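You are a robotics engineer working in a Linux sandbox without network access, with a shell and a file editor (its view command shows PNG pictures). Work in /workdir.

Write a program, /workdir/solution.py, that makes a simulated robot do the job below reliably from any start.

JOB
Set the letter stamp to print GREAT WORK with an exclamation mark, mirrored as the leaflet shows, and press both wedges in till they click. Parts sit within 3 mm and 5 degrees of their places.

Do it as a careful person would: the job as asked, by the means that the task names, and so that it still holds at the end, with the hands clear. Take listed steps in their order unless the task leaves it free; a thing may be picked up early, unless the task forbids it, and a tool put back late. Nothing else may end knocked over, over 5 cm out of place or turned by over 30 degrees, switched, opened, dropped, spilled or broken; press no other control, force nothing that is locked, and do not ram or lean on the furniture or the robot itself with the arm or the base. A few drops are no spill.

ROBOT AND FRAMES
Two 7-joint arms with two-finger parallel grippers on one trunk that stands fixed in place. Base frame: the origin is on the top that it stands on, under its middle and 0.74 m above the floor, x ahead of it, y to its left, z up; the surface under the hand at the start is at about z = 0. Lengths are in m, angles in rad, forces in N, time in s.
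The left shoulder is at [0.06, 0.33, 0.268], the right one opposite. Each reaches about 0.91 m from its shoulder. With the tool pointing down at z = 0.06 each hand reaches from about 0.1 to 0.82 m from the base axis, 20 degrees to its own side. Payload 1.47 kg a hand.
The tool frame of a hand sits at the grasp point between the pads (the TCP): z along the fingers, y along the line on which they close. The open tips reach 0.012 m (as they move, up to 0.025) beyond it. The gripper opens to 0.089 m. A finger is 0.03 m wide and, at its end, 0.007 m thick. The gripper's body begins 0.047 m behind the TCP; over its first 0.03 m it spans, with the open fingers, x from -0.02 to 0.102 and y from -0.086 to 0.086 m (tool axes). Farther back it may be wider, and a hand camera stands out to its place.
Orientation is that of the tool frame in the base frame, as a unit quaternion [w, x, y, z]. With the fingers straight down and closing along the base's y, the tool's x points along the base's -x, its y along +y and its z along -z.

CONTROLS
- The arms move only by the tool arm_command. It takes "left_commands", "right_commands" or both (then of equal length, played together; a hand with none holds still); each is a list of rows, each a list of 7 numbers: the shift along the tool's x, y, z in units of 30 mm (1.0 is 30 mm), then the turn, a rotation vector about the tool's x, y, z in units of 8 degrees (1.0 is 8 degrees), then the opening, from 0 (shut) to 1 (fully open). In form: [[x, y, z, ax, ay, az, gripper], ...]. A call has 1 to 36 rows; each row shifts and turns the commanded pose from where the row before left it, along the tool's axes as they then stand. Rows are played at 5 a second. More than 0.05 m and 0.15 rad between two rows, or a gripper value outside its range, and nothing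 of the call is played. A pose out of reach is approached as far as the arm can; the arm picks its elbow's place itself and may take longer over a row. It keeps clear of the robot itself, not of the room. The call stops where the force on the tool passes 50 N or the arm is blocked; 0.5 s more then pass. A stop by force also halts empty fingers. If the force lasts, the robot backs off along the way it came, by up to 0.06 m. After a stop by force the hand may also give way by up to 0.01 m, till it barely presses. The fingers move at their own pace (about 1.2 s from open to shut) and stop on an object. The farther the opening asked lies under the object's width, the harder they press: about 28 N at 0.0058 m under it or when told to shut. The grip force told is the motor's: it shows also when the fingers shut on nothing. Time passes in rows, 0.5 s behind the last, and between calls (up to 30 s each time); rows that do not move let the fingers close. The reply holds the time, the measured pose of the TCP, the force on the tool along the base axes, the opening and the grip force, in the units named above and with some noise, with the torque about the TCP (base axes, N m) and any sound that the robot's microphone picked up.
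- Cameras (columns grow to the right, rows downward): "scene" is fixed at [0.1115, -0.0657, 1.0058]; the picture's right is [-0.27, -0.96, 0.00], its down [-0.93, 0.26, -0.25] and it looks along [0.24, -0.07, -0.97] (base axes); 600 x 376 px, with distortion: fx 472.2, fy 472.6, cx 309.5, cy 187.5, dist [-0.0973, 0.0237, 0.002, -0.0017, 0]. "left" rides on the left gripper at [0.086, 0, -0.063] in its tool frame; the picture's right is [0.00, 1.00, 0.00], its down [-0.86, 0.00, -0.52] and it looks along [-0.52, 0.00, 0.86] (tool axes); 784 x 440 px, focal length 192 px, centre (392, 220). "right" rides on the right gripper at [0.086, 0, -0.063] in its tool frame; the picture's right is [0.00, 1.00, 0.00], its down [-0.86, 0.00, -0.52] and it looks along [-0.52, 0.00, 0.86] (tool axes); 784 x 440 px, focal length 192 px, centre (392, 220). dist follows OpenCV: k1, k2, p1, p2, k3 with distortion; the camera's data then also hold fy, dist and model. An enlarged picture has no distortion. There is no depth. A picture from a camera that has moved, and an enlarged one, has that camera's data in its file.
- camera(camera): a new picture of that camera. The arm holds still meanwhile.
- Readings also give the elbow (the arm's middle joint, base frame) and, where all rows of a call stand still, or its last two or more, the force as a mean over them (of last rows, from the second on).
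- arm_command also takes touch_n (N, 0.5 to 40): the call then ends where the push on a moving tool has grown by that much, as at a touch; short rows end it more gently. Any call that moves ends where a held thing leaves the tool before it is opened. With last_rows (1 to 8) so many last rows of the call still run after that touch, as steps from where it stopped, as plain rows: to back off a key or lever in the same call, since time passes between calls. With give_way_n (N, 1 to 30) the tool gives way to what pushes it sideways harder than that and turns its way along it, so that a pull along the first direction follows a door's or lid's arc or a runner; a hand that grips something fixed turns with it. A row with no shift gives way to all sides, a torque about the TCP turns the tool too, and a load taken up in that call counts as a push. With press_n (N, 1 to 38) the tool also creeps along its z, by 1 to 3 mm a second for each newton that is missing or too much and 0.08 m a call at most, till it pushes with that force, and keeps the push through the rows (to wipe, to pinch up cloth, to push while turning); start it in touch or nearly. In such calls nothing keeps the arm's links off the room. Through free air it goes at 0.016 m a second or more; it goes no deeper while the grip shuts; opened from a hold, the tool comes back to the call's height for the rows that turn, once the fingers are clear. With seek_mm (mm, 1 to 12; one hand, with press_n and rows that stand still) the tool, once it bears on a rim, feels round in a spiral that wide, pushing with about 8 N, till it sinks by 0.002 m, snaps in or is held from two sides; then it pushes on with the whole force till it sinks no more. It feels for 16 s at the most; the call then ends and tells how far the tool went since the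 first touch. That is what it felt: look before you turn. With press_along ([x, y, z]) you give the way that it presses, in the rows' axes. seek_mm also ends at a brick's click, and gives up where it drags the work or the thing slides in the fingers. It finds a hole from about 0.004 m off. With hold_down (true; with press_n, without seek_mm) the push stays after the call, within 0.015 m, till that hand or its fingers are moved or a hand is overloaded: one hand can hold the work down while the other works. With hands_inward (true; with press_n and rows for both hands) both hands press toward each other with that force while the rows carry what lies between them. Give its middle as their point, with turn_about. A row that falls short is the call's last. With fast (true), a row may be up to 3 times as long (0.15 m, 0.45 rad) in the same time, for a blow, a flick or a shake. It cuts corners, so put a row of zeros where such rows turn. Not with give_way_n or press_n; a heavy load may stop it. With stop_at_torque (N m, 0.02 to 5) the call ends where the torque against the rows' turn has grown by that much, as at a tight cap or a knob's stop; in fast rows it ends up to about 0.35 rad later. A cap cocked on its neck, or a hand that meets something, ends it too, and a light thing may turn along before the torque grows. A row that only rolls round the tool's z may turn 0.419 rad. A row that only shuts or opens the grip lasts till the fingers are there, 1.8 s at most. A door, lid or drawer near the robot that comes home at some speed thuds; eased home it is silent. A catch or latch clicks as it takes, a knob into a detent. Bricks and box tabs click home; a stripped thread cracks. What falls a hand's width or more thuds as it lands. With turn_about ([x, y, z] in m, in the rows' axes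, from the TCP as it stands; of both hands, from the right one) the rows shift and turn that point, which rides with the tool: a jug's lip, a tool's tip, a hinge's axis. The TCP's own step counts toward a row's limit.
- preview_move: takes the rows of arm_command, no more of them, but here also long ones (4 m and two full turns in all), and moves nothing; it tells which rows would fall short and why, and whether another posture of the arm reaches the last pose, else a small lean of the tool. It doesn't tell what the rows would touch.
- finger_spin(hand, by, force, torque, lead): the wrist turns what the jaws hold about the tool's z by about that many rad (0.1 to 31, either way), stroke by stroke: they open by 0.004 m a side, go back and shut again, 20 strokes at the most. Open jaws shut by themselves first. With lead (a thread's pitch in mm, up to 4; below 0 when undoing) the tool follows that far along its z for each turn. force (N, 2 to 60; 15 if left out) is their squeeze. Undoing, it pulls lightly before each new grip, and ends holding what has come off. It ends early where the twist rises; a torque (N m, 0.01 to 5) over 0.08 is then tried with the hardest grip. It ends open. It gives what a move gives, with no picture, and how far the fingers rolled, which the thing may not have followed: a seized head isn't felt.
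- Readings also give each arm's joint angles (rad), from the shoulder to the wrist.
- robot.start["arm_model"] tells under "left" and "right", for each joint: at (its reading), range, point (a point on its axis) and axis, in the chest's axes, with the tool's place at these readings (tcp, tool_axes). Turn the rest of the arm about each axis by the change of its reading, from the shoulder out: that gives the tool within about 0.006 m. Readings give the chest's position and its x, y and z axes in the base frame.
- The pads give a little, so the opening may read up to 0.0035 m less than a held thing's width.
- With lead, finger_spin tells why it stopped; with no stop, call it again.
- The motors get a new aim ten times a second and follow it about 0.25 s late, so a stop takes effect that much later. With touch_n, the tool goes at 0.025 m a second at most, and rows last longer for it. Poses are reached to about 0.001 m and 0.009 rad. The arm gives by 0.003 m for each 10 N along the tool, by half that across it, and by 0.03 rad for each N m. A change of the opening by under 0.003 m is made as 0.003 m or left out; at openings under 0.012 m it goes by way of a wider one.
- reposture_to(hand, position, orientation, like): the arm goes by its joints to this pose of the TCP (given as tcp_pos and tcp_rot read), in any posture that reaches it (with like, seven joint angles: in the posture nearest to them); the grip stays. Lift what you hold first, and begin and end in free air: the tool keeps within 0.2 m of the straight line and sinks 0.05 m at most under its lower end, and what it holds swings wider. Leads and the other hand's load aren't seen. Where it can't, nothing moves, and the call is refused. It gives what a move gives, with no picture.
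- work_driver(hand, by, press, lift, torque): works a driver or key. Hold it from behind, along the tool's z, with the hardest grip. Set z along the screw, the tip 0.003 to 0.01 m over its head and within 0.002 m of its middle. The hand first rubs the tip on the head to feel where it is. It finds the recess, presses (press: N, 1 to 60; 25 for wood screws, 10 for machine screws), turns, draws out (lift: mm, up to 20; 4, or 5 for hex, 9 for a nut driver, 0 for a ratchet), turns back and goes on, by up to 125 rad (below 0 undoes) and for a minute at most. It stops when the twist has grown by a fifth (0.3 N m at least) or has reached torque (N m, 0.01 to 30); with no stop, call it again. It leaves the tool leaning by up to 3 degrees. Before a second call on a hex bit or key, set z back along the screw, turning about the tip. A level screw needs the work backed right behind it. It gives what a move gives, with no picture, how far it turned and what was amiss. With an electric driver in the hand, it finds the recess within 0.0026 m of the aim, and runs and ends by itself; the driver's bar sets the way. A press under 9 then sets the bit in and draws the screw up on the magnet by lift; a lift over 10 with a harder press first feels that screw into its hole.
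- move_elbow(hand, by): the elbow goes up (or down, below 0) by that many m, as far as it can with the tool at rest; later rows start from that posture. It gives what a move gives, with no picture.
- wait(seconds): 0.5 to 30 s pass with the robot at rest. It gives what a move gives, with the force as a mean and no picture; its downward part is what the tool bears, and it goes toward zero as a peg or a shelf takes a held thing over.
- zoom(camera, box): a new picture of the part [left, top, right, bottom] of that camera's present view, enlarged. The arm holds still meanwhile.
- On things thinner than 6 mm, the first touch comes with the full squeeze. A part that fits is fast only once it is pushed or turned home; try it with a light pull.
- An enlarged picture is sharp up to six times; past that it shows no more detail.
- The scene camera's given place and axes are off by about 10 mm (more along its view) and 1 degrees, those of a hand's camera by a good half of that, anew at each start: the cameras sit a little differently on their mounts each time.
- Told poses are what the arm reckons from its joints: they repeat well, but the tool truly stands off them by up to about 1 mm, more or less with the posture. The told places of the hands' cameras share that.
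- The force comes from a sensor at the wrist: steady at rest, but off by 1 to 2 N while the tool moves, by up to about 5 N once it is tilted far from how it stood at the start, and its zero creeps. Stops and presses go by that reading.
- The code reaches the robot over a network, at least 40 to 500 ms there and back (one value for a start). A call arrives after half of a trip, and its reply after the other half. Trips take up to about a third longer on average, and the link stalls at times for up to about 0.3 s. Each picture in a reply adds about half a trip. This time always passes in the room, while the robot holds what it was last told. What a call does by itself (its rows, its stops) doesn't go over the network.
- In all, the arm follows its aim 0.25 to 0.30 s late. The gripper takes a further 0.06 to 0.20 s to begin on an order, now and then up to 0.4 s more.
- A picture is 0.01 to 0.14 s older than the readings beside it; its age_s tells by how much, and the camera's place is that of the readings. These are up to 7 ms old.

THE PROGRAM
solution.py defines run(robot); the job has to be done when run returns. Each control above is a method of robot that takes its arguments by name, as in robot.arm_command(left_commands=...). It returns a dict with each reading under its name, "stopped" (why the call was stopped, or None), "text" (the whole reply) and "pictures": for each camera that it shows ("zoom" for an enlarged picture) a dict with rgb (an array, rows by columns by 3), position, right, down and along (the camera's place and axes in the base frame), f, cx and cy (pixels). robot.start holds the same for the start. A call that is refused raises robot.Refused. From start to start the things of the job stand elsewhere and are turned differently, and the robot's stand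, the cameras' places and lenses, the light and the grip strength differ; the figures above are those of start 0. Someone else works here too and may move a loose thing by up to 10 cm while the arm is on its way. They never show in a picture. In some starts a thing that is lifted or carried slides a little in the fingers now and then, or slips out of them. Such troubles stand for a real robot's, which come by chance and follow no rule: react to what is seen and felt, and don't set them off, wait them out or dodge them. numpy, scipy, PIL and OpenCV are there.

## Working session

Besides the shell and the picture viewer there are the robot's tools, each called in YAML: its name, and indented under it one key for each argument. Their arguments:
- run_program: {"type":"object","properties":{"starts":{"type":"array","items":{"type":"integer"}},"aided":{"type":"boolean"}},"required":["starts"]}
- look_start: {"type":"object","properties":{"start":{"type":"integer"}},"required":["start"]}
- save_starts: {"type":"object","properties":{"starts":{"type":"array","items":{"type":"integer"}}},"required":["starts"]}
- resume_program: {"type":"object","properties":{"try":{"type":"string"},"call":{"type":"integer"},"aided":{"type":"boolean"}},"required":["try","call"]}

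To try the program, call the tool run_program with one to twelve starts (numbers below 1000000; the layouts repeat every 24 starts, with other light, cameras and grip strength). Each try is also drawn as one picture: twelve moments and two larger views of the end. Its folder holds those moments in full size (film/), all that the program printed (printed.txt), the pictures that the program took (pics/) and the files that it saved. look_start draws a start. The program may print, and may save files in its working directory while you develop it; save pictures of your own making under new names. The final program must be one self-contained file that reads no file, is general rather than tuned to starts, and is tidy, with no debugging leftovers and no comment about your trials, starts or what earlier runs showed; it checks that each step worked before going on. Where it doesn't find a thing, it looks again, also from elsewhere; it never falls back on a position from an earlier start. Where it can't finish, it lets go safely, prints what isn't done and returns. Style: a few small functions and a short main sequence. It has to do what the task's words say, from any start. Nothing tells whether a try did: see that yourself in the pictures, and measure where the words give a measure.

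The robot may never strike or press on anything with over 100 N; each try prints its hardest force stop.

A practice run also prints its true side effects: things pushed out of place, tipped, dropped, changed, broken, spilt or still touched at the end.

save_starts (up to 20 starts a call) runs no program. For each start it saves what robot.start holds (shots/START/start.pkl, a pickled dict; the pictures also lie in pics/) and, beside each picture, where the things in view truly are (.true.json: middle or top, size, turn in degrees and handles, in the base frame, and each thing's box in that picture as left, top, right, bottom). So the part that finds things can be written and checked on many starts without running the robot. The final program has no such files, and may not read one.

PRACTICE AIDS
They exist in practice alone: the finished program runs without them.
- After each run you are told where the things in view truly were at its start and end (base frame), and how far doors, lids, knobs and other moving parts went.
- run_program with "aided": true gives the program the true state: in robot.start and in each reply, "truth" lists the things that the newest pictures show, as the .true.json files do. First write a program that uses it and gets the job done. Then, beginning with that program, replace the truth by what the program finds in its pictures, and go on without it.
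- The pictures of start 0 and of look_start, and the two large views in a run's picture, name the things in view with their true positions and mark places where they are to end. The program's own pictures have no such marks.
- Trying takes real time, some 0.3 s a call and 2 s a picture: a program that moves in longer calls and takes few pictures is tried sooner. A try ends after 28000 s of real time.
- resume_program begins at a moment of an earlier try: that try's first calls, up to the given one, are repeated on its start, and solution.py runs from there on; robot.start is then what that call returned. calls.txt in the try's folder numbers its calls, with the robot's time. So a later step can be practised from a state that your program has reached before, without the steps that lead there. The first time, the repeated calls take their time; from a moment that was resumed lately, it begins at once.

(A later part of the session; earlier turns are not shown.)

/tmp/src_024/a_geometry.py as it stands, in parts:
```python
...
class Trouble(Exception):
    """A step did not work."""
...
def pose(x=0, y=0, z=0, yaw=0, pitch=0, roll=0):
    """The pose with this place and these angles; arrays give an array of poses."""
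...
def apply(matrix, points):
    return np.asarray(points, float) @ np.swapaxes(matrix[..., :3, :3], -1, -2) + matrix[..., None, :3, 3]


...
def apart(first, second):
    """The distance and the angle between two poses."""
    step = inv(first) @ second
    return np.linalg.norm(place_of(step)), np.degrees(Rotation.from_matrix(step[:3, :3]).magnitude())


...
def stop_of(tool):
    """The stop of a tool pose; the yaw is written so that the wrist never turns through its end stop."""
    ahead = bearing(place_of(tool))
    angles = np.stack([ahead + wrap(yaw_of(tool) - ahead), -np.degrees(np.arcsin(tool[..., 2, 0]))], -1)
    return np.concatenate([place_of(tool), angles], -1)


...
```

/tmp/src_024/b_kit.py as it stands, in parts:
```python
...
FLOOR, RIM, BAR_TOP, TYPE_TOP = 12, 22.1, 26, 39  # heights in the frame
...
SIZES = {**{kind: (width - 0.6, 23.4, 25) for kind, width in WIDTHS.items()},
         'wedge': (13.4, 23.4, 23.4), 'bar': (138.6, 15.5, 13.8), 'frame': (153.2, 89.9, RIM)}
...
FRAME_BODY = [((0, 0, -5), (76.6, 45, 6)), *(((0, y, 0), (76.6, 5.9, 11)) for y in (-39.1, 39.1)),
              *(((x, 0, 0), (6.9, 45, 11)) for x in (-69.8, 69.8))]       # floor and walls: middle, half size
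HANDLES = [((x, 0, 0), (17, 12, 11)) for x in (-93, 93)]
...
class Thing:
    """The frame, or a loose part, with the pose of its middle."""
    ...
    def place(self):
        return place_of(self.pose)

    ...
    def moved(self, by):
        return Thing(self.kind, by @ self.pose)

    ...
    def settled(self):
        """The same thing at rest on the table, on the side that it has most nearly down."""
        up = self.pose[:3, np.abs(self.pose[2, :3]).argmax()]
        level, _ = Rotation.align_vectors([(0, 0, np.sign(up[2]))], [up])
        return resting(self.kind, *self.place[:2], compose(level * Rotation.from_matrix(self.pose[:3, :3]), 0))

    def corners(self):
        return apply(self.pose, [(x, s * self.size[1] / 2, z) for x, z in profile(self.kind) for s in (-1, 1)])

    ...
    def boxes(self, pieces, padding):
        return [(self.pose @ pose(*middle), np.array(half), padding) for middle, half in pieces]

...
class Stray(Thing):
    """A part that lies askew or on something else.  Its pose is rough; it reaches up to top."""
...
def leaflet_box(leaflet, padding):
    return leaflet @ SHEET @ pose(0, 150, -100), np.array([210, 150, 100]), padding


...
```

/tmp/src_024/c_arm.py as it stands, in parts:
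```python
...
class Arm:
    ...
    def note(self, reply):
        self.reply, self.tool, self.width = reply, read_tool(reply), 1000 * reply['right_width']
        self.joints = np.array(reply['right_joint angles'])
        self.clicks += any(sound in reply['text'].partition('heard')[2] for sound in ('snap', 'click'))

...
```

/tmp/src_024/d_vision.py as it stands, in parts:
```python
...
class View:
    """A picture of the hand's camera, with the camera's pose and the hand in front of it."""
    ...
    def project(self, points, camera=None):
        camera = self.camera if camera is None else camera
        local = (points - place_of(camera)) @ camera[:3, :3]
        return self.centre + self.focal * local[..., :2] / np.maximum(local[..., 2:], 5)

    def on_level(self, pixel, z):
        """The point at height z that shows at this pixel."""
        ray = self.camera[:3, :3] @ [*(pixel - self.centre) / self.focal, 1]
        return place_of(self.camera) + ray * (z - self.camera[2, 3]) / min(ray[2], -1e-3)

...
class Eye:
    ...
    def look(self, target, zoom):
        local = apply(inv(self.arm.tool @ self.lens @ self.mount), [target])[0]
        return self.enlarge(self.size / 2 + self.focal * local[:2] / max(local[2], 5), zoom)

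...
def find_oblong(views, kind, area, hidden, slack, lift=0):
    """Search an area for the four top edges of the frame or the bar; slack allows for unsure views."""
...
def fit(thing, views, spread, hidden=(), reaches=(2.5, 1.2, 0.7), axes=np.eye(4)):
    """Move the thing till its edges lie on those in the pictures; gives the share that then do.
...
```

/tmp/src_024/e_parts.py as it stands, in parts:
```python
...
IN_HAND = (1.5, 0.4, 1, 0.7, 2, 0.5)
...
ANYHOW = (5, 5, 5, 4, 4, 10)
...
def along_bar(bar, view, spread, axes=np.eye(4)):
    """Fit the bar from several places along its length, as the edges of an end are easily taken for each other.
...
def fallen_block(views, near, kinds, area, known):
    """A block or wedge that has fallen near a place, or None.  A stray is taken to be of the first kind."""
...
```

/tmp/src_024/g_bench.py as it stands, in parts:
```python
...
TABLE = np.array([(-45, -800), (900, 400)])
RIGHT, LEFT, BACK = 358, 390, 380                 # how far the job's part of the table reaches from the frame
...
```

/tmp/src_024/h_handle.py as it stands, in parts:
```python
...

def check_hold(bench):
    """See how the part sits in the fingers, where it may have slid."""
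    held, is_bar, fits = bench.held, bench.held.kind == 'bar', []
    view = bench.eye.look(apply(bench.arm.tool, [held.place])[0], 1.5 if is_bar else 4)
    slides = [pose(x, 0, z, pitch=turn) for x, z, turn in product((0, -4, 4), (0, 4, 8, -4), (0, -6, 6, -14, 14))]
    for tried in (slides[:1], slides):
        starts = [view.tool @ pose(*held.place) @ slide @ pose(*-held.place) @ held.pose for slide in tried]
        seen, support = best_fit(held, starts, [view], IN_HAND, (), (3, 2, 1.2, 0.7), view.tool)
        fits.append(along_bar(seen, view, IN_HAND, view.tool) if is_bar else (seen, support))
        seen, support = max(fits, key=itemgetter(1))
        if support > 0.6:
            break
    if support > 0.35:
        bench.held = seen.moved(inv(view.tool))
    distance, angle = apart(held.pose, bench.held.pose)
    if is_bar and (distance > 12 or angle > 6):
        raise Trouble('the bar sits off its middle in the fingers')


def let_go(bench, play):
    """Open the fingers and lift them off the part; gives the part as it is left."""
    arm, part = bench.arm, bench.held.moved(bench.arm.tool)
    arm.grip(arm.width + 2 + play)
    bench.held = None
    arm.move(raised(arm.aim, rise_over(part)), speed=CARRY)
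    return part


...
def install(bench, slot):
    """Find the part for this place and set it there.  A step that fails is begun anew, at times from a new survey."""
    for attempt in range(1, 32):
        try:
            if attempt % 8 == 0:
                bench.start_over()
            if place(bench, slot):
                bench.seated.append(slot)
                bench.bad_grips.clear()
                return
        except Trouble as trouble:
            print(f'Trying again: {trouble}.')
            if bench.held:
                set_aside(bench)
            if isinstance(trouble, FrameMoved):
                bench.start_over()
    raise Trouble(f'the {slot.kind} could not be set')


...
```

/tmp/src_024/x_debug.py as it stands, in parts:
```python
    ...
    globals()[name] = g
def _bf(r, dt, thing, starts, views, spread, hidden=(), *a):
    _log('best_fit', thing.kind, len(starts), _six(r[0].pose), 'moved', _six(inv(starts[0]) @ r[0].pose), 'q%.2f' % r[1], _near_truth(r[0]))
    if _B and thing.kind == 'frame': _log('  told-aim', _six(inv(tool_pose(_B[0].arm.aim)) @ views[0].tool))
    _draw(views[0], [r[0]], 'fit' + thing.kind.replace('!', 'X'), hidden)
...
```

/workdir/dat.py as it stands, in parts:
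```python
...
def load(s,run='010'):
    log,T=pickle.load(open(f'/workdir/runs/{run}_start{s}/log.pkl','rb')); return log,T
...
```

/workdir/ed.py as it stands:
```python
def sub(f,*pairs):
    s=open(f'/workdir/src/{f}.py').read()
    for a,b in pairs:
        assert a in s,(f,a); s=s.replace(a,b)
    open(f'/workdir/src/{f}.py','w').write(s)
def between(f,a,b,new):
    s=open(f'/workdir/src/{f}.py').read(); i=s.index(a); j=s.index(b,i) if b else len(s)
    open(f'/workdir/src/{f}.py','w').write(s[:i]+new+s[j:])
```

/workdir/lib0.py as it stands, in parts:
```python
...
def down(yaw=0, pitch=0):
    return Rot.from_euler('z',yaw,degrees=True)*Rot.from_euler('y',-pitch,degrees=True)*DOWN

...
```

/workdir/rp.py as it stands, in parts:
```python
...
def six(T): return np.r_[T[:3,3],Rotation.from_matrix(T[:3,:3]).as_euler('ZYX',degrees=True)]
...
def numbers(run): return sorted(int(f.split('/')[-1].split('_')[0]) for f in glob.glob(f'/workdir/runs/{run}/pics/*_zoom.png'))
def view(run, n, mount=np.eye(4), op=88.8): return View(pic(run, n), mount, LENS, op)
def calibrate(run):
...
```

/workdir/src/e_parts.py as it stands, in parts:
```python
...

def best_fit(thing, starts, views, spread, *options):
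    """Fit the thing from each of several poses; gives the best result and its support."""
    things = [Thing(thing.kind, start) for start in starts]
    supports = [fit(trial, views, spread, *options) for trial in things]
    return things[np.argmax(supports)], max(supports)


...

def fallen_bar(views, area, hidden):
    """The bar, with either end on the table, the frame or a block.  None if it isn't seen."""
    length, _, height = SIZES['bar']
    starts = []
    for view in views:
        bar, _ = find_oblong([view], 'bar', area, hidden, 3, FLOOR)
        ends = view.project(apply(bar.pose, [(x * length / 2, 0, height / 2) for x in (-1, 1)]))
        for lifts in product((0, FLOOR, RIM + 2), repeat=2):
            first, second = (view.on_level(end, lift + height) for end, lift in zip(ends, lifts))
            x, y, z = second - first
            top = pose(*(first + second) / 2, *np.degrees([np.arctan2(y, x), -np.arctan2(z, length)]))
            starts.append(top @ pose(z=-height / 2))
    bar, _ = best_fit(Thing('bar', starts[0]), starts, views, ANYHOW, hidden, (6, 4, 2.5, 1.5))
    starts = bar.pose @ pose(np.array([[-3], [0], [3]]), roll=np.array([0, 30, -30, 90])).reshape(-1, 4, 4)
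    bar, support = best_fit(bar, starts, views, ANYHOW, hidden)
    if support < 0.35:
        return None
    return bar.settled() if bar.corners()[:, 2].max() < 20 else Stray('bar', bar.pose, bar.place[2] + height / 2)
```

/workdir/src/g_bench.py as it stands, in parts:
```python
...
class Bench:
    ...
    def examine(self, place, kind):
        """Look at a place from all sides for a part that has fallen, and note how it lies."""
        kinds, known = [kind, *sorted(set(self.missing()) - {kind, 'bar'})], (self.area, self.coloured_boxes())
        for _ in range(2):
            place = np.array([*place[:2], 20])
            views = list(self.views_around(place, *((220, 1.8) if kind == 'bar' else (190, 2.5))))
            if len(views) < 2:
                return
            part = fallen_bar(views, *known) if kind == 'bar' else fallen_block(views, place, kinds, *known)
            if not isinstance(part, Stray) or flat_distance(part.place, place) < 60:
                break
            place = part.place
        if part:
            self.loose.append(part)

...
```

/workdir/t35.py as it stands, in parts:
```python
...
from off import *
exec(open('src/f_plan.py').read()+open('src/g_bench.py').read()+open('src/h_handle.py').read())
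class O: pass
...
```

View /tmp/m.png

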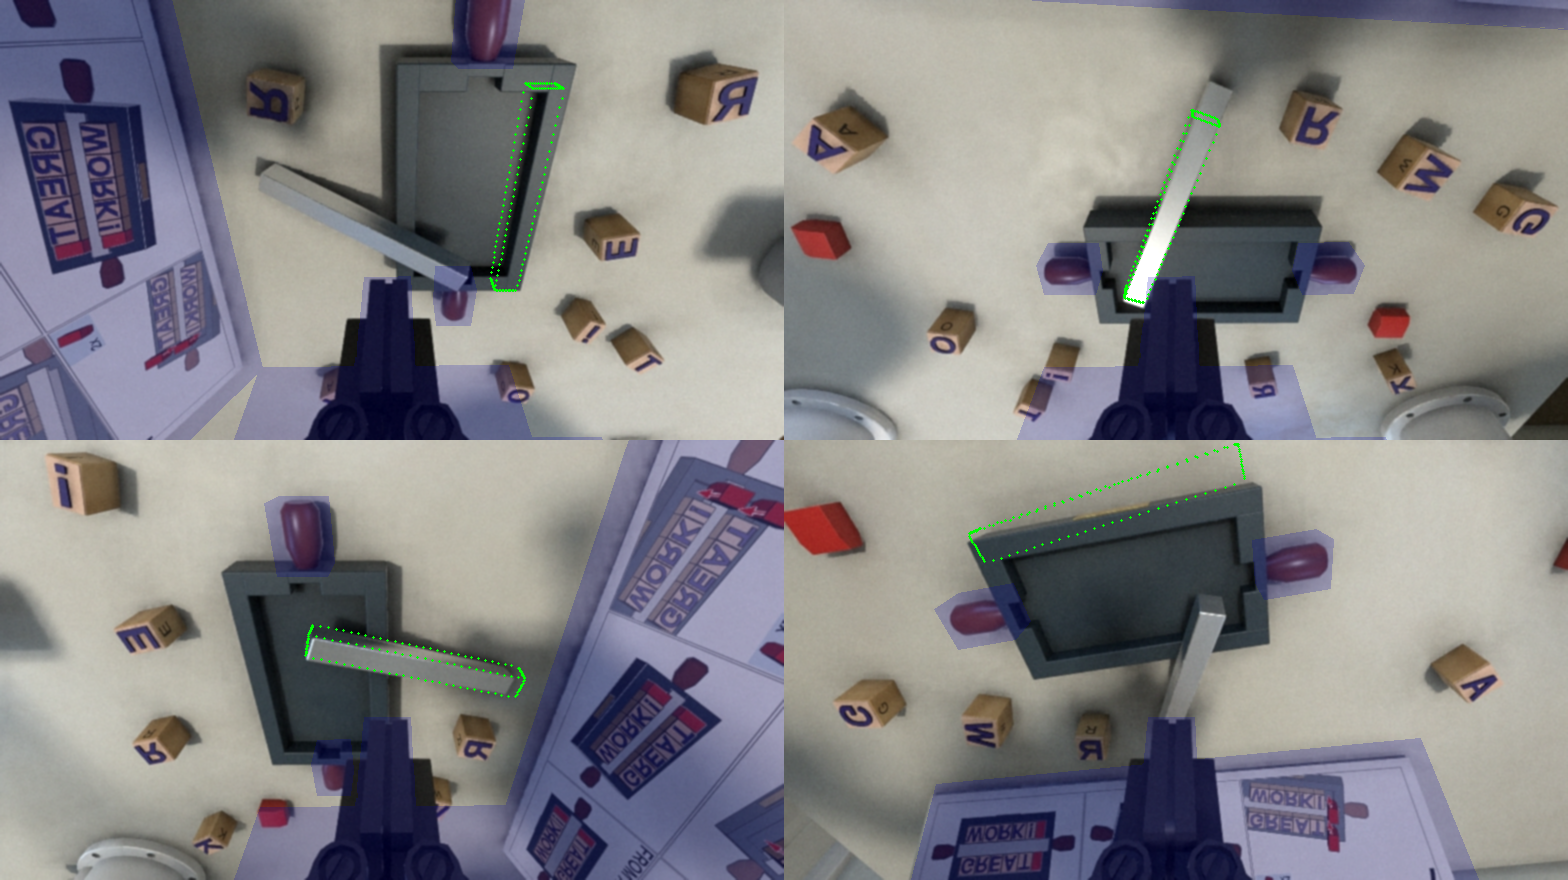

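```bash
cd /workdir && python3 - <<'EOF'
from ed import *
between('e_parts', 'def fallen_bar(', None, '''def bar_poses(view, area, hidden):
    """The poses that a bar in this picture can have, with its ends at all heights at which they may rest."""
    length, _, height = SIZES['bar']
    bar, _ = find_oblong([view], 'bar', area, hidden, 3, FLOOR)
    ends = view.project(apply(bar.pose, [(x * length / 2, 0, height / 2) for x in (-1, 1)]))
    for lifts in product(range(0, 50, FLOOR), repeat=2):
        first, second = (view.on_level(end, lift + height) for end, lift in zip(ends, lifts))
        x, y, z = second - first
        if sum(lifts) <= 5 * FLOOR:
            top = pose(*(first + second) / 2, *np.degrees([np.arctan2(y, x), -np.arctan2(z, np.hypot(x, y))]))
            yield top @ pose(z=-height / 2)


def fallen_bar(views, area, hidden, frame):
    """The bar, lying on the table or leaning on the frame or a block.  None if it isn't seen."""
    walls = frame.boxes(FRAME_BODY[1:], 1)        # these look much like the bar
    starts = [start for view in views for more in ([], walls) for start in bar_poses(view, area, hidden + more)]
    bar, _ = best_fit(Thing('bar', starts[0]), starts, views, ANYHOW, hidden, (6, 4, 2.5, 1.5))
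    for shifts, rolls in ((range(-24, 25, 6), (0, 45, 90)), ((0, -3, 3), (0, 30, -30, 90))):
        starts = [bar.pose @ pose(shift, roll=roll) for shift, roll in product(shifts, rolls)]
        bar, support = best_fit(bar, starts, views, ANYHOW, hidden)
    if support < 0.35:
        return None
    top = bar.place[2] + bar.size[2] / 2
    return bar.settled() if bar.corners()[:, 2].max() < 20 else Stray('bar', bar.pose, top)
''')
sub('g_bench', ("""            part = fallen_bar(views, *known) if kind == 'bar' else fallen_block(views, place, kinds, *known)
""", """            part = fallen_bar(views, *known, self.frame) if kind == 'bar' else fallen_block(views, place, kinds, *known)
"""))
EOF
cat > t45.py <<'EOF'
from rp import *
cases = []
run = '025_start116'
frame, mount, leaflet = calibrate(run); ns = numbers(run)
x, y, _ = frame.place
area = np.array([(TABLE[0, 0], y - RIGHT), (x + BACK, y + LEFT)]); hidden = [leaflet_box(leaflet, 2), *frame.boxes(HANDLES, 1.5)]
for sel in ((70, 74, 78, 81), (99, 102, 106, 109)):
    cases.append((f'116/{sel[0]}', [view(run, n, mount, 0) for n in sel], area, hidden, frame, 'true 350 -42 26 yaw -22'))
for f in sorted(glob.glob('runs/*/fallen*.pkl')):
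    d = pickle.load(open(f, 'rb'))
    if not isinstance(d['args'][1], list) or len(d['args']) > 3 or (len(d['args'][1]) and isinstance(d['args'][1][0], str)): continue
    vs = []
    for w in d['views']:
        v = View.__new__(View); v.__dict__.update(w); v.image = v.image.astype(np.float32); vs.append(v)
    t = [(np.array(t['centre']) * 1000, t['yaw'], t.get('tilt')) for t in d['truth'] or [] if t['name'] == 'line bar']
    cases.append((f[5:], vs, d['args'][0], d['args'][1], Thing('frame', d['frame']), t))
print(len(cases))
_bf = best_fit
def best_fit(*a, **k):
    r = _bf(*a, **k); Q[0] = r[1]; return r
Q = [0]
def one(k):
    name, vs, area, hidden, frame, truth = cases[k]; t0 = time.process_time()
    r = fallen_bar(vs, area, hidden, frame)
    print(name, r and (type(r).__name__, six(r.pose)), 'q%.2f' % Q[0], truth, '%.0fs' % (time.process_time() - t0), flush=True)
if __name__ == '__main__':
    from multiprocessing import Pool
    cv2.setNumThreads(1); Pool(2).map(one, range(len(cases)), 1)
EOF
time OMP_NUM_THREADS=1 python3 t45.py
```

```text
Traceback (most recent call last):
  File "/workdir/t45.py", line 11, in <module>
    if not isinstance(d['args'][1], list) or len(d['args']) > 3 or (len(d['args'][1]) and isinstance(d['args'][1][0], str)): continue
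                      ~~~~~~~~~^^^
IndexError: tuple index out of range

real	0m5.129s
user	0m4.984s
sys	0m0.565s
```

```bash
cd /workdir && python3 - <<'EOF'
import glob,pickle,collections,numpy as np
c=collections.Counter()
for f in sorted(glob.glob('runs/*/fallen*.pkl')):
    d=pickle.load(open(f,'rb')); c[(f.split('/')[1][:3],tuple(type(a).__name__+(str(np.shape(a)) if isinstance(a,np.ndarray) else '') for a in d['args']),tuple(d))]+=1
for k,v in c.items(): print(k,v)
EOF
```

```text
('013', ('list',), ('views', 'args', 'frame', 'seated', 'truth')) 1
('013', ('ndarray(3,)', 'str', 'list'), ('views', 'args', 'frame', 'seated', 'truth')) 10
('014', ('ndarray(2, 2)', 'list'), ('views', 'args', 'frame', 'seated', 'truth')) 7
('014', ('ndarray(3,)', 'str', 'ndarray(2, 2)', 'list'), ('views', 'args', 'frame', 'seated', 'truth')) 42
('015', ('ndarray(3,)', 'list', 'ndarray(2, 2)', 'list'), ('views', 'args', 'frame', 'seated', 'truth')) 9
('016', ('ndarray(3,)', 'list', 'ndarray(2, 2)', 'list'), ('views', 'args', 'frame', 'seated', 'truth')) 4
('016', ('ndarray(2, 2)', 'list'), ('views', 'args', 'frame', 'seated', 'truth')) 2
('020', ('ndarray(2, 2)', 'list'), ('views', 'args', 'frame', 'seated', 'truth')) 21
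```

```bash
cd /workdir && sed -i "s/    if not isinstance(d\['args'\]\[1\], list).*/    if np.shape(d['args'][0]) != (2, 2) if isinstance(d['args'][0], np.ndarray) else True: continue/" t45.py && time OMP_NUM_THREADS=1 python3 t45.py | sed 's/array//g; s/  */ /g'
```

```text
32
116/99 ('Stray', ([351.05, -41.26, 27.01, -21.47, 12.31, 84.06])) q0.00 true 350 -42 26 yaw -22 13s
116/70 ('Stray', ([349.88, -41.96, 24.53, -22.73, 14.33, 83.1 ])) q0.00 true 350 -42 26 yaw -22 13s
014_start1/fallen0069.pkl ('Stray', ([ 280.57, -171.39, 29.36, -51.49, -0.06, -1.14])) q0.00 [(([ 280., -172., 31.]), -52.0, 0)] 13s
014_start1/fallen0097.pkl ('Thing', ([ 389.58, -128.17, 6.9 , -59.33, 0. , 0. ])) q0.00 [(([ 389., -128., 7.]), -59.0, 0)] 14s
014_start2/fallen0067.pkl ('Stray', ([ 341.91, -167.88, 29.3 , -126.36, -0.32, 1.13])) q0.00 [(([ 342., -168., 31.]), -127.0, 0)] 13s
014_start2/fallen0095.pkl ('Thing', ([ 420.35, -226.94, 6.9 , -119.87, 0. , 0. ])) q0.00 [(([ 421., -227., 7.]), -120.0, 0)] 14s
014_start3/fallen0073.pkl ('Stray', ([ 258.46, -108.79, 30.24, -60.91, -0.04, 1.45])) q0.00 [(([ 259., -109., 31.]), -61.0, 0)] 13s
014_start3/fallen0101.pkl ('Thing', ([ 390.49, -117.88, 6.9 , -60.1 , 0. , 0. ])) q0.00 [(([ 390., -118., 7.]), -60.0, 0)] 14s
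014_start4/fallen0085.pkl ('Thing', ([ 260.92, -163.49, 6.9 , -87.22, 0. , 0. ])) q0.00 [(([ 260., -163., 7.]), 92.0, 0)] 13s
016_start32/fallen0102.pkl ('Stray', ([285.24, -3.36, 27.32, -88.82, 8.4 , 0.7 ])) q0.00 [(([285., -4., 29.]), -89.0, 8)] 13s
016_start32/fallen0129.pkl ('Thing', ([361.24, 63.03, 6.9 , -89.12, 0. , 0. ])) q0.00 [(([361., 62., 7.]), -89.0, 0)] 13s
020_start13/fallen0085.pkl ('Stray', ([ 278.74, -349.3 , 17.61, -85.88, -0.25, -1.55])) q0.00 [(([ 279., -359., 19.]), 94.0, 0)] 14s
020_start13/fallen0109.pkl ('Stray', ([ 279.25, -356.64, 17.56, -85.86, -0.32, -1.47])) q0.00 [(([ 279., -359., 19.]), 94.0, 0)] 13s
020_start13/fallen0147.pkl ('Stray', ([ 278.91, -350.87, 18.05, -85.93, -0.1 , 5.25])) q0.00 [(([ 279., -359., 19.]), 94.0, 0)] 14s
020_start13/fallen0159.pkl ('Stray', ([ 281.13, -382.34, 17.64, -85.95, -0.58, 0.88])) q0.00 [(([ 279., -359., 19.]), 94.0, 0)] 13s
020_start13/fallen0171.pkl ('Stray', ([ 277.54, -331.95, 17.59, -85.84, -0.14, -0.37])) q0.00 [(([ 279., -359., 19.]), 94.0, 0)] 13s
020_start13/fallen0184.pkl ('Stray', ([ 283.06, -382.45, 30.21, -85.15, 0.63, -1.16])) q0.00 [(([ 279., -359., 19.]), 94.0, 0)] 13s
020_start13/fallen0196.pkl ('Stray', ([ 277.9 , -337.49, 17.59, -85.9 , -0.14, -0.99])) q0.00 [(([ 279., -359., 19.]), 94.0, 0)] 13s
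020_start13/fallen0209.pkl None q0.00 [(([ 279., -359., 19.]), 94.0, 0)] 13s
020_start13/fallen0222.pkl None q0.00 [(([ 279., -359., 19.]), 94.0, 0)] 13s
020_start13/fallen0260.pkl ('Stray', ([ 279. , -351.76, 17.86, -86. , -0.17, 4.31])) q0.00 [(([ 279., -359., 19.]), 94.0, 0)] 13s
020_start13/fallen0272.pkl ('Stray', ([ 281.27, -382.58, 17.52, -85.87, -0.46, 0.12])) q0.00 [(([ 279., -359., 19.]), 94.0, 0)] 13s
020_start13/fallen0284.pkl ('Stray', ([ 277.65, -335.65, 17.3 , -85.76, -0.19, -1.23])) q0.00 [(([ 279., -359., 19.]), 94.0, 0)] 14s
020_start13/fallen0308.pkl ('Stray', ([ 241.62, -355.08, 14.17, -86.06, 0.24, -1.77])) q0.00 [(([ 279., -359., 19.]), 94.0, 0)] 13s
020_start13/fallen0332.pkl ('Stray', ([ 278.78, -350.78, 17.72, -85.89, -0.3 , -1.19])) q0.00 [(([ 279., -359., 19.]), 94.0, 0)] 13s
020_start13/fallen0370.pkl ('Stray', ([ 279.2 , -352.23, 18.13, -85.96, -0.17, 5.09])) q0.00 [(([ 279., -359., 19.]), 94.0, 0)] 13s
020_start13/fallen0382.pkl None q0.00 [(([ 279., -359., 19.]), 94.0, 0)] 14s
020_start13/fallen0394.pkl ('Stray', ([ 279.01, -353.62, 17.45, -85.9 , -0.23, -1.65])) q0.00 [(([ 279., -359., 19.]), 94.0, 0)] 13s
020_start13/fallen0407.pkl ('Stray', ([ 283.19, -382.07, 30.01, -85.19, 0.55, -1. ])) q0.00 [(([ 279., -359., 19.]), 94.0, 0)] 13s
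020_start13/fallen0419.pkl ('Stray', ([ 281.8 , -390.84, 17.83, -85.93, -0.27, -0.81])) q0.00 [(([ 279., -359., 19.]), 94.0, 0)] 14s
020_start13/fallen0447.pkl ('Thing', ([ 390.02, -374.81, 6.9 , -89.79, 0. , 0. ])) q0.00 [(([ 390., -374., 7.]), 90.0, 0)] 14s
020_start13/fallen0470.pkl ('Thing', ([ 389.74, -374.14, 6.9 , -89.85, 0. , 0. ])) q0.00 [(([ 390., -374., 7.]), 90.0, 0)] 14s
real	3m41.058s
user	7m9.002s
sys	0m3.191s
```

```bash
cd /workdir && python3 - <<'EOF'
from ed import *
between('h_handle', 'def check_hold(', 'def let_go(', '''def check_hold(bench, gripped):
    """See how the part sits in the fingers.  It may have slid since it was gripped, most likely straight down."""
    is_bar, fits = gripped.kind == 'bar', []
    view = bench.eye.look(apply(bench.arm.tool, [gripped.place])[0], 1.5 if is_bar else 4)
    x, z, turn = np.transpose(list(product((0, -4, 4), (0, 4, 8, -4), (0, -6, 6, -14, 14))))
    starts = view.tool @ pose(*gripped.place) @ pose(x, 0, z, pitch=turn) @ pose(*-gripped.place) @ gripped.pose
    doubts = (abs(x) + np.maximum(-z, z / 4) + abs(turn) / 2) / 60
    for count in (1, len(starts)):
        seen, support = best_fit(gripped, starts[:count], [view], IN_HAND, (), (3, 2, 1.2, 0.7), view.tool,
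                                 doubts=doubts[:count])
        fits.append(along_bar(seen, view, IN_HAND, view.tool) if is_bar else (seen, support))
        seen, support = max(fits, key=itemgetter(1))
        if support > (0.6 if is_bar else 0.7):
            break
    bench.held = seen.moved(inv(view.tool)) if support > 0.3 else gripped
    distance, angle = apart(gripped.pose, bench.held.pose)
    if is_bar and (distance > 12 or angle > 6):
        raise Trouble('the bar sits off its middle in the fingers')


''')
sub('h_handle', ("        check_hold(bench)\n", "        check_hold(bench, held)\n"))
sub('e_parts', ('''def best_fit(thing, starts, views, spread, *options):
    """Fit the thing from each of several poses; gives the best result and its support."""
    things = [Thing(thing.kind, start) for start in starts]
    supports = [fit(trial, views, spread, *options) for trial in things]
''', '''def best_fit(thing, starts, views, spread, *options, doubts=0):
    """Fit the thing from each of several poses; gives the best result and its support, less the doubt in its start."""
    things = [Thing(thing.kind, start) for start in starts]
    supports = np.array([fit(trial, views, spread, *options) for trial in things]) - doubts
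'''))
sub('x_debug', ("def _bf(r, dt, thing, starts, views, spread, hidden=(), *a):", "def _bf(r, dt, thing, starts, views, spread, hidden=(), *a, **k):"))
EOF
cat > mkres.py <<'EOF'
# usage: mkres.py START SEATED [DROPPED]  -> src/x_resume.py
import pickle, sys, numpy as np
n, seated = int(sys.argv[1]), int(sys.argv[2]); dropped = sys.argv[3] if len(sys.argv) > 3 else None
stop_after = int(sys.argv[4]) if len(sys.argv) > 4 else 13
s = pickle.load(open(f'shots/{n}/start.pkl', 'rb'))
keep = {k: s[k] for k in ('arm_model', 'chest position', 'right_tcp_pos', 'right_tcp_rot', 'right_width', 'right_joint angles')}
keep['text'] = ''; p = dict(s['pictures']['right']); shape = p.pop('rgb').shape
def plain(v): return {k: plain(x) for k, x in v.items()} if isinstance(v, dict) else np.asarray(v).tolist() if isinstance(v, (np.ndarray, list, tuple, np.generic)) else v
open('src/x_resume.py', 'w').write(f'''

_START = {plain(keep)!r}
_START['pictures'] = dict(right=dict({plain(p)!r}, rgb=np.zeros({shape})))
_Bench, _install1 = Bench, install
def Bench(robot):
    now = robot.start; robot.start = _START; b = _Bench(robot); robot.start = now
    b.arm.note(now); b.arm.aim = stop_of(b.arm.tool); b.arm.opening = b.arm.width
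    b.seated, b.wanted = b.wanted[:{seated}], b.wanted[{seated}:]
    return b
def park_left_arm(robot): pass
def install(bench, slot):
    if len(bench.seated) >= {stop_after}: raise Trouble('enough')
    _install1(bench, slot)
''')
EOF
python3 mkres.py 108 6 W 7 && sed -i 's/rep\[.text.\]\[:300\]/rep["text"][:600]/' src/x_debug.py && sed -i 's/for attempt in range(1, 32):/for attempt in range(1, 5):/' src/h_handle.py && ./mk.sh src/x_debug.py src/x_resume.py; sed -i 's/for attempt in range(1, 5):/for attempt in range(1, 32):/' src/h_handle.py
```

```text
1551 solution.py
```

resume_program:
  try: "025_start108"
  call: 255
  aided: true

```text
start 108: the program crashed; ended at 388 s after 0 calls; force stops 0; side effects: none; picture: runs/027_start108/film.png
truly, at the start (base frame, m): line bar middle [0.397, -0.181, 0.007], turned 60.0 degrees; letter g block middle [0.292, -0.201, 0.014], turned -169.0 degrees; letter r block middle [0.36, 0.031, 0.014], turned 44.0 degrees; letter e block middle [0.095, -0.08, 0.014], turned -50.0 degrees; letter a block middle [0.169, -0.305, 0.014], turned 20.0 degrees; letter t block middle [0.404, 0.176, 0.014], turned -39.0 degrees; letter w block middle [0.125, 0.173, 0.014], turned 26.0 degrees; letter o block middle [0.297, 0.095, 0.014], turned 137.0 degrees; letter r block middle [0.1, -0.142, 0.014], turned 77.0 degrees; letter k block middle [0.157, -0.161, 0.014], turned 119.0 degrees; exclamation mark block middle [0.147, -0.045, 0.014], turned 73.0 degrees; locking wedge middle [0.239, 0.086, 0.007], turned -116.0 degrees; locking wedge middle [0.32, -0.265, 0.007], turned 62.0 degrees; letter stamp leaflet middle [0.566, -0.077, 0.133], turned -90.0 degrees; letter frame middle [0.285, -0.06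, 0.012], turned -90.0 degrees
truly, at the end (base frame, m): line bar middle [0.285, -0.059, 0.019], turned -90.0 degrees; letter g block middle [0.306, -0.11, 0.026], turned -90.0 degrees; letter r block middle [0.305, -0.087, 0.026], turned -90.0 degrees; letter e block middle [0.306, -0.067, 0.026], turned -90.0 degrees; letter a block middle [0.305, -0.044, 0.026], turned -90.0 degrees; letter t block middle [0.306, -0.021, 0.026], turned -90.0 degrees; letter w block middle [0.181, 0.123, 0.012], turned 30.0 degrees; letter o block middle [0.297, 0.095, 0.014], turned 137.0 degrees; letter r block middle [0.1, -0.142, 0.014], turned 77.0 degrees; letter k block middle [0.157, -0.161, 0.014], turned 119.0 degrees; exclamation mark block middle [0.147, -0.045, 0.014], turned 73.0 degrees; locking wedge middle [0.239, 0.086, 0.007], turned -116.0 degrees; locking wedge middle [0.32, -0.265, 0.007], turned 62.0 degrees; letter frame middle [0.285, -0.06, 0.012], turned -90.0 degrees; letter stamp leaflet middle [0.566, -0.077, 0.133], turned -90.0 degrees; roller frame middle [0.29, 0.58, 0.068], turned -90.0 degrees
Traceback (most recent call last):
  File "solution.py", line 1533, in run
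    _SEED[0] = int(robot.start['pictures']['scene']['rgb'].sum())
                   ~~~~~~~~~~~~~~~~~~~~~~~^^^^^^^^^
KeyError: 'scene'
```

```bash
cd /workdir && python3 - <<'EOF'
from ed import *
sub('x_debug', ("_SEED[0] = int(robot.start['pictures']['scene']['rgb'].sum())", "_SEED[0] = int(robot.start['pictures']['scene']['rgb'].sum()) if 'scene' in robot.start.get('pictures', {}) else 0"))
EOF
sed -i 's/for attempt in range(1, 32):/for attempt in range(1, 5):/' src/h_handle.py && ./mk.sh src/x_debug.py src/x_resume.py; sed -i 's/for attempt in range(1, 5):/for attempt in range(1, 32):/' src/h_handle.py
```

```text
1551 solution.py
```

resume_program:
  try: "025_start108"
  call: 255
  aided: true

```text
start 108: the program ran to its end; ended at 614 s after 145 calls; force stops 0; side effects: none; picture: runs/028_start108/film.png
truly, at the start (base frame, m): line bar middle [0.397, -0.181, 0.007], turned 60.0 degrees; letter g block middle [0.292, -0.201, 0.014], turned -169.0 degrees; letter r block middle [0.36, 0.031, 0.014], turned 44.0 degrees; letter e block middle [0.095, -0.08, 0.014], turned -50.0 degrees; letter a block middle [0.169, -0.305, 0.014], turned 20.0 degrees; letter t block middle [0.404, 0.176, 0.014], turned -39.0 degrees; letter w block middle [0.125, 0.173, 0.014], turned 26.0 degrees; letter o block middle [0.297, 0.095, 0.014], turned 137.0 degrees; letter r block middle [0.1, -0.142, 0.014], turned 77.0 degrees; letter k block middle [0.157, -0.161, 0.014], turned 119.0 degrees; exclamation mark block middle [0.147, -0.045, 0.014], turned 73.0 degrees; locking wedge middle [0.239, 0.086, 0.007], turned -116.0 degrees; locking wedge middle [0.32, -0.265, 0.007], turned 62.0 degrees; letter stamp leaflet middle [0.566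, -0.077, 0.133], turned -90.0 degrees; letter frame middle [0.285, -0.06, 0.012], turned -90.0 degrees
truly, at the end (base frame, m): line bar middle [0.285, -0.059, 0.019], turned -90.0 degrees; letter g block middle [0.306, -0.11, 0.026], turned -90.0 degrees; letter r block middle [0.305, -0.087, 0.026], turned -90.0 degrees; letter e block middle [0.306, -0.067, 0.026], turned -90.0 degrees; letter a block middle [0.305, -0.044, 0.026], turned -90.0 degrees; letter t block middle [0.306, -0.021, 0.026], turned -90.0 degrees; letter w block middle [0.18, 0.125, 0.012], turned 30.0 degrees; letter o block middle [0.297, 0.095, 0.014], turned 137.0 degrees; letter r block middle [0.1, -0.142, 0.014], turned 77.0 degrees; letter k block middle [0.157, -0.161, 0.014], turned 119.0 degrees; exclamation mark block middle [0.147, -0.045, 0.014], turned 73.0 degrees; locking wedge middle [0.239, 0.086, 0.007], turned -116.0 degrees; locking wedge middle [0.32, -0.265, 0.007], turned 62.0 degrees; letter frame middle [0.285, -0.06, 0.012], turned -90.0 degrees; letter stamp leaflet middle [0.566, -0.077, 0.133], turned -90.0 degrees; roller frame middle [0.29, 0.58, 0.068], turned -90.0 degrees
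Stopped: the W could not be set. Not set: W, O, R, K, !, wedge, wedge.
calls 145 t 613.5 real 577
```

```bash
cd /workdir && grep -v '^\[[0-9]* t[0-9]*\]    ' runs/028_start108/log.txt | sed 's/  */ /g; s/\[ /[/g' | awk '{n=substr($1,2)+0} n>=60 && n<=110' | cut -c1-520
```

```text
[61 t491] plan 24 0.2s [166.06 110.35 123.3 170. -0. ] [175.34 118.08]
[63 t495] stray_middle [179.93 107.84 20. ] -> [180.13 122.11 14.5 ]
[63 t495] recognise [180.13 122.11 14.5 ] ('W', array([180.28, 122.05, 11.7 , 30.12, 0. , -90. ])) TRUE letter w block [181. 123. 12.] yaw 30.0 tilt 90
[63 t495] FALLEN 4.0s 4 ('Thing', 'W', array([180.28, 122.05, 11.7 , 30.12, 0. , -90. ]), '') TRUE letter w block [181. 123. 12.] yaw 30.0 tilt 90
[64 t495] plan 1 0.1s [320. -150. 280. 128.24 -0. ] [217.37 23.57]
[66 t504] >> pick W
[66 t504] >> fetch W
[66 t504] >> pick W
[67 t504] preview right hand would fall short: row 3, 4 (row 3: the arm would meet the other arm; short by 0.038 m and 0.035 rad; no clear posture reaches the last pose from here; it does with the tool turned by [0.07, 0.244, -0.07] rad about the base axes)
[68 t504] preview right hand would fall short: row 5, 6 (row 5: the arm would meet the other arm; short by 0.071 m and 0.087 rad; no clear posture reaches the last pose from here; it does with the tool turned by [0.07, 0.244, -0.07] rad about the base axes)
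[69 t504] preview right hand would fall short: row 6, 7 (row 6: the arm would meet the other arm; short by 0.067 m and 0.07 rad; no clear posture reaches the last pose from here; it does with the tool turned by [0.07, 0.244, -0.07] rad about the base axes)
[70 t504] plan 36 0.3s [180.28 122.05 26.9 -59.88 -0. ] [273.43 -59.32]
[72 t511] recognise [180.28 122.05 11.7 ] ('W', array([180.75, 121.58, 11.7 , 30.45, 0. , -90. ])) TRUE letter w block [181. 123. 12.] yaw 30.0 tilt 90
[72 t511] >> take W
[76 t518] >> put_down
[77 t518] plan 660 0.2s [180.01 122.1 26.1 -60. -0.06] [180.5 121.75]
[84 t529] plan 1 0.1s [320. -150. 280. -100. -0.] [227.13 31.67]
[86 t534] >> pick W
[86 t534] >> fetch W
[86 t534] >> pick W
[87 t534] preview right hand would fall short: row 9, 10 (row 9: the arm would meet the other arm; short by 0.034 m and 0.332 rad; no clear posture reaches the last pose from here; it does with the tool turned by [0.07, 0.244, -0.07] rad about the base axes)
[88 t534] preview right hand would fall short: row 10, 11 (row 10: the arm would meet the other arm; short by 0.072 m and 0.087 rad; no clear posture reaches the last pose from here; it does with the tool turned by [0.07, 0.244, -0.07] rad about the base axes)
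[89 t534] preview right hand would fall short: row 11, 12 (row 11: the arm would meet the other arm; short by 0.065 m and 0.07 rad; no clear posture reaches the last pose from here; it does with the tool turned by [0.07, 0.244, -0.07] rad about the base axes)
[90 t534] plan 36 0.4s [180.63 122.49 26.9 -59.9 -0. ] [273.54 -59.17]
[92 t538] recognise [180.63 122.49 11.7 ] ('W', array([180.83, 121.81, 11.7 , 30.19, 0. , -90. ])) TRUE letter w block [181. 124. 12.] yaw 30.0 tilt 90
[92 t538] >> take W
[96 t545] >> put_down
[97 t545] plan 660 0.2s [180.17 121.82 26.5 -60. 0.1 ] [180.61 121.81]
[104 t556] plan 1 0.1s [320. -150. 280. -100. -0.] [226.6 31.6]
[106 t560] >> pick W
[106 t560] >> fetch W
[106 t560] >> pick W
[107 t560] preview right hand would fall short: row 9, 10 (row 9: the arm would meet the other arm; short by 0.033 m and 0.332 rad; no clear posture reaches the last pose from here; it does with the tool turned by [0.07, 0.244, -0.07] rad about the base axes)
[108 t560] preview right hand would fall short: row 10, 11 (row 10: the arm would meet the other arm; short by 0.071 m and 0.087 rad; no clear posture reaches the last pose from here; it does with the tool turned by [0.07, 0.244, -0.07] rad about the base axes)
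[109 t560] preview right hand would fall short: row 11, 12 (row 11: the arm would meet the other arm; short by 0.067 m and 0.087 rad; no clear posture reaches the last pose from here; it does with the tool turned by [0.07, 0.244, -0.07] rad about the base axes)
[110 t560] plan 36 0.4s [179.52 121.59 26.9 -60. -0. ] [273.17 -59.47]
```

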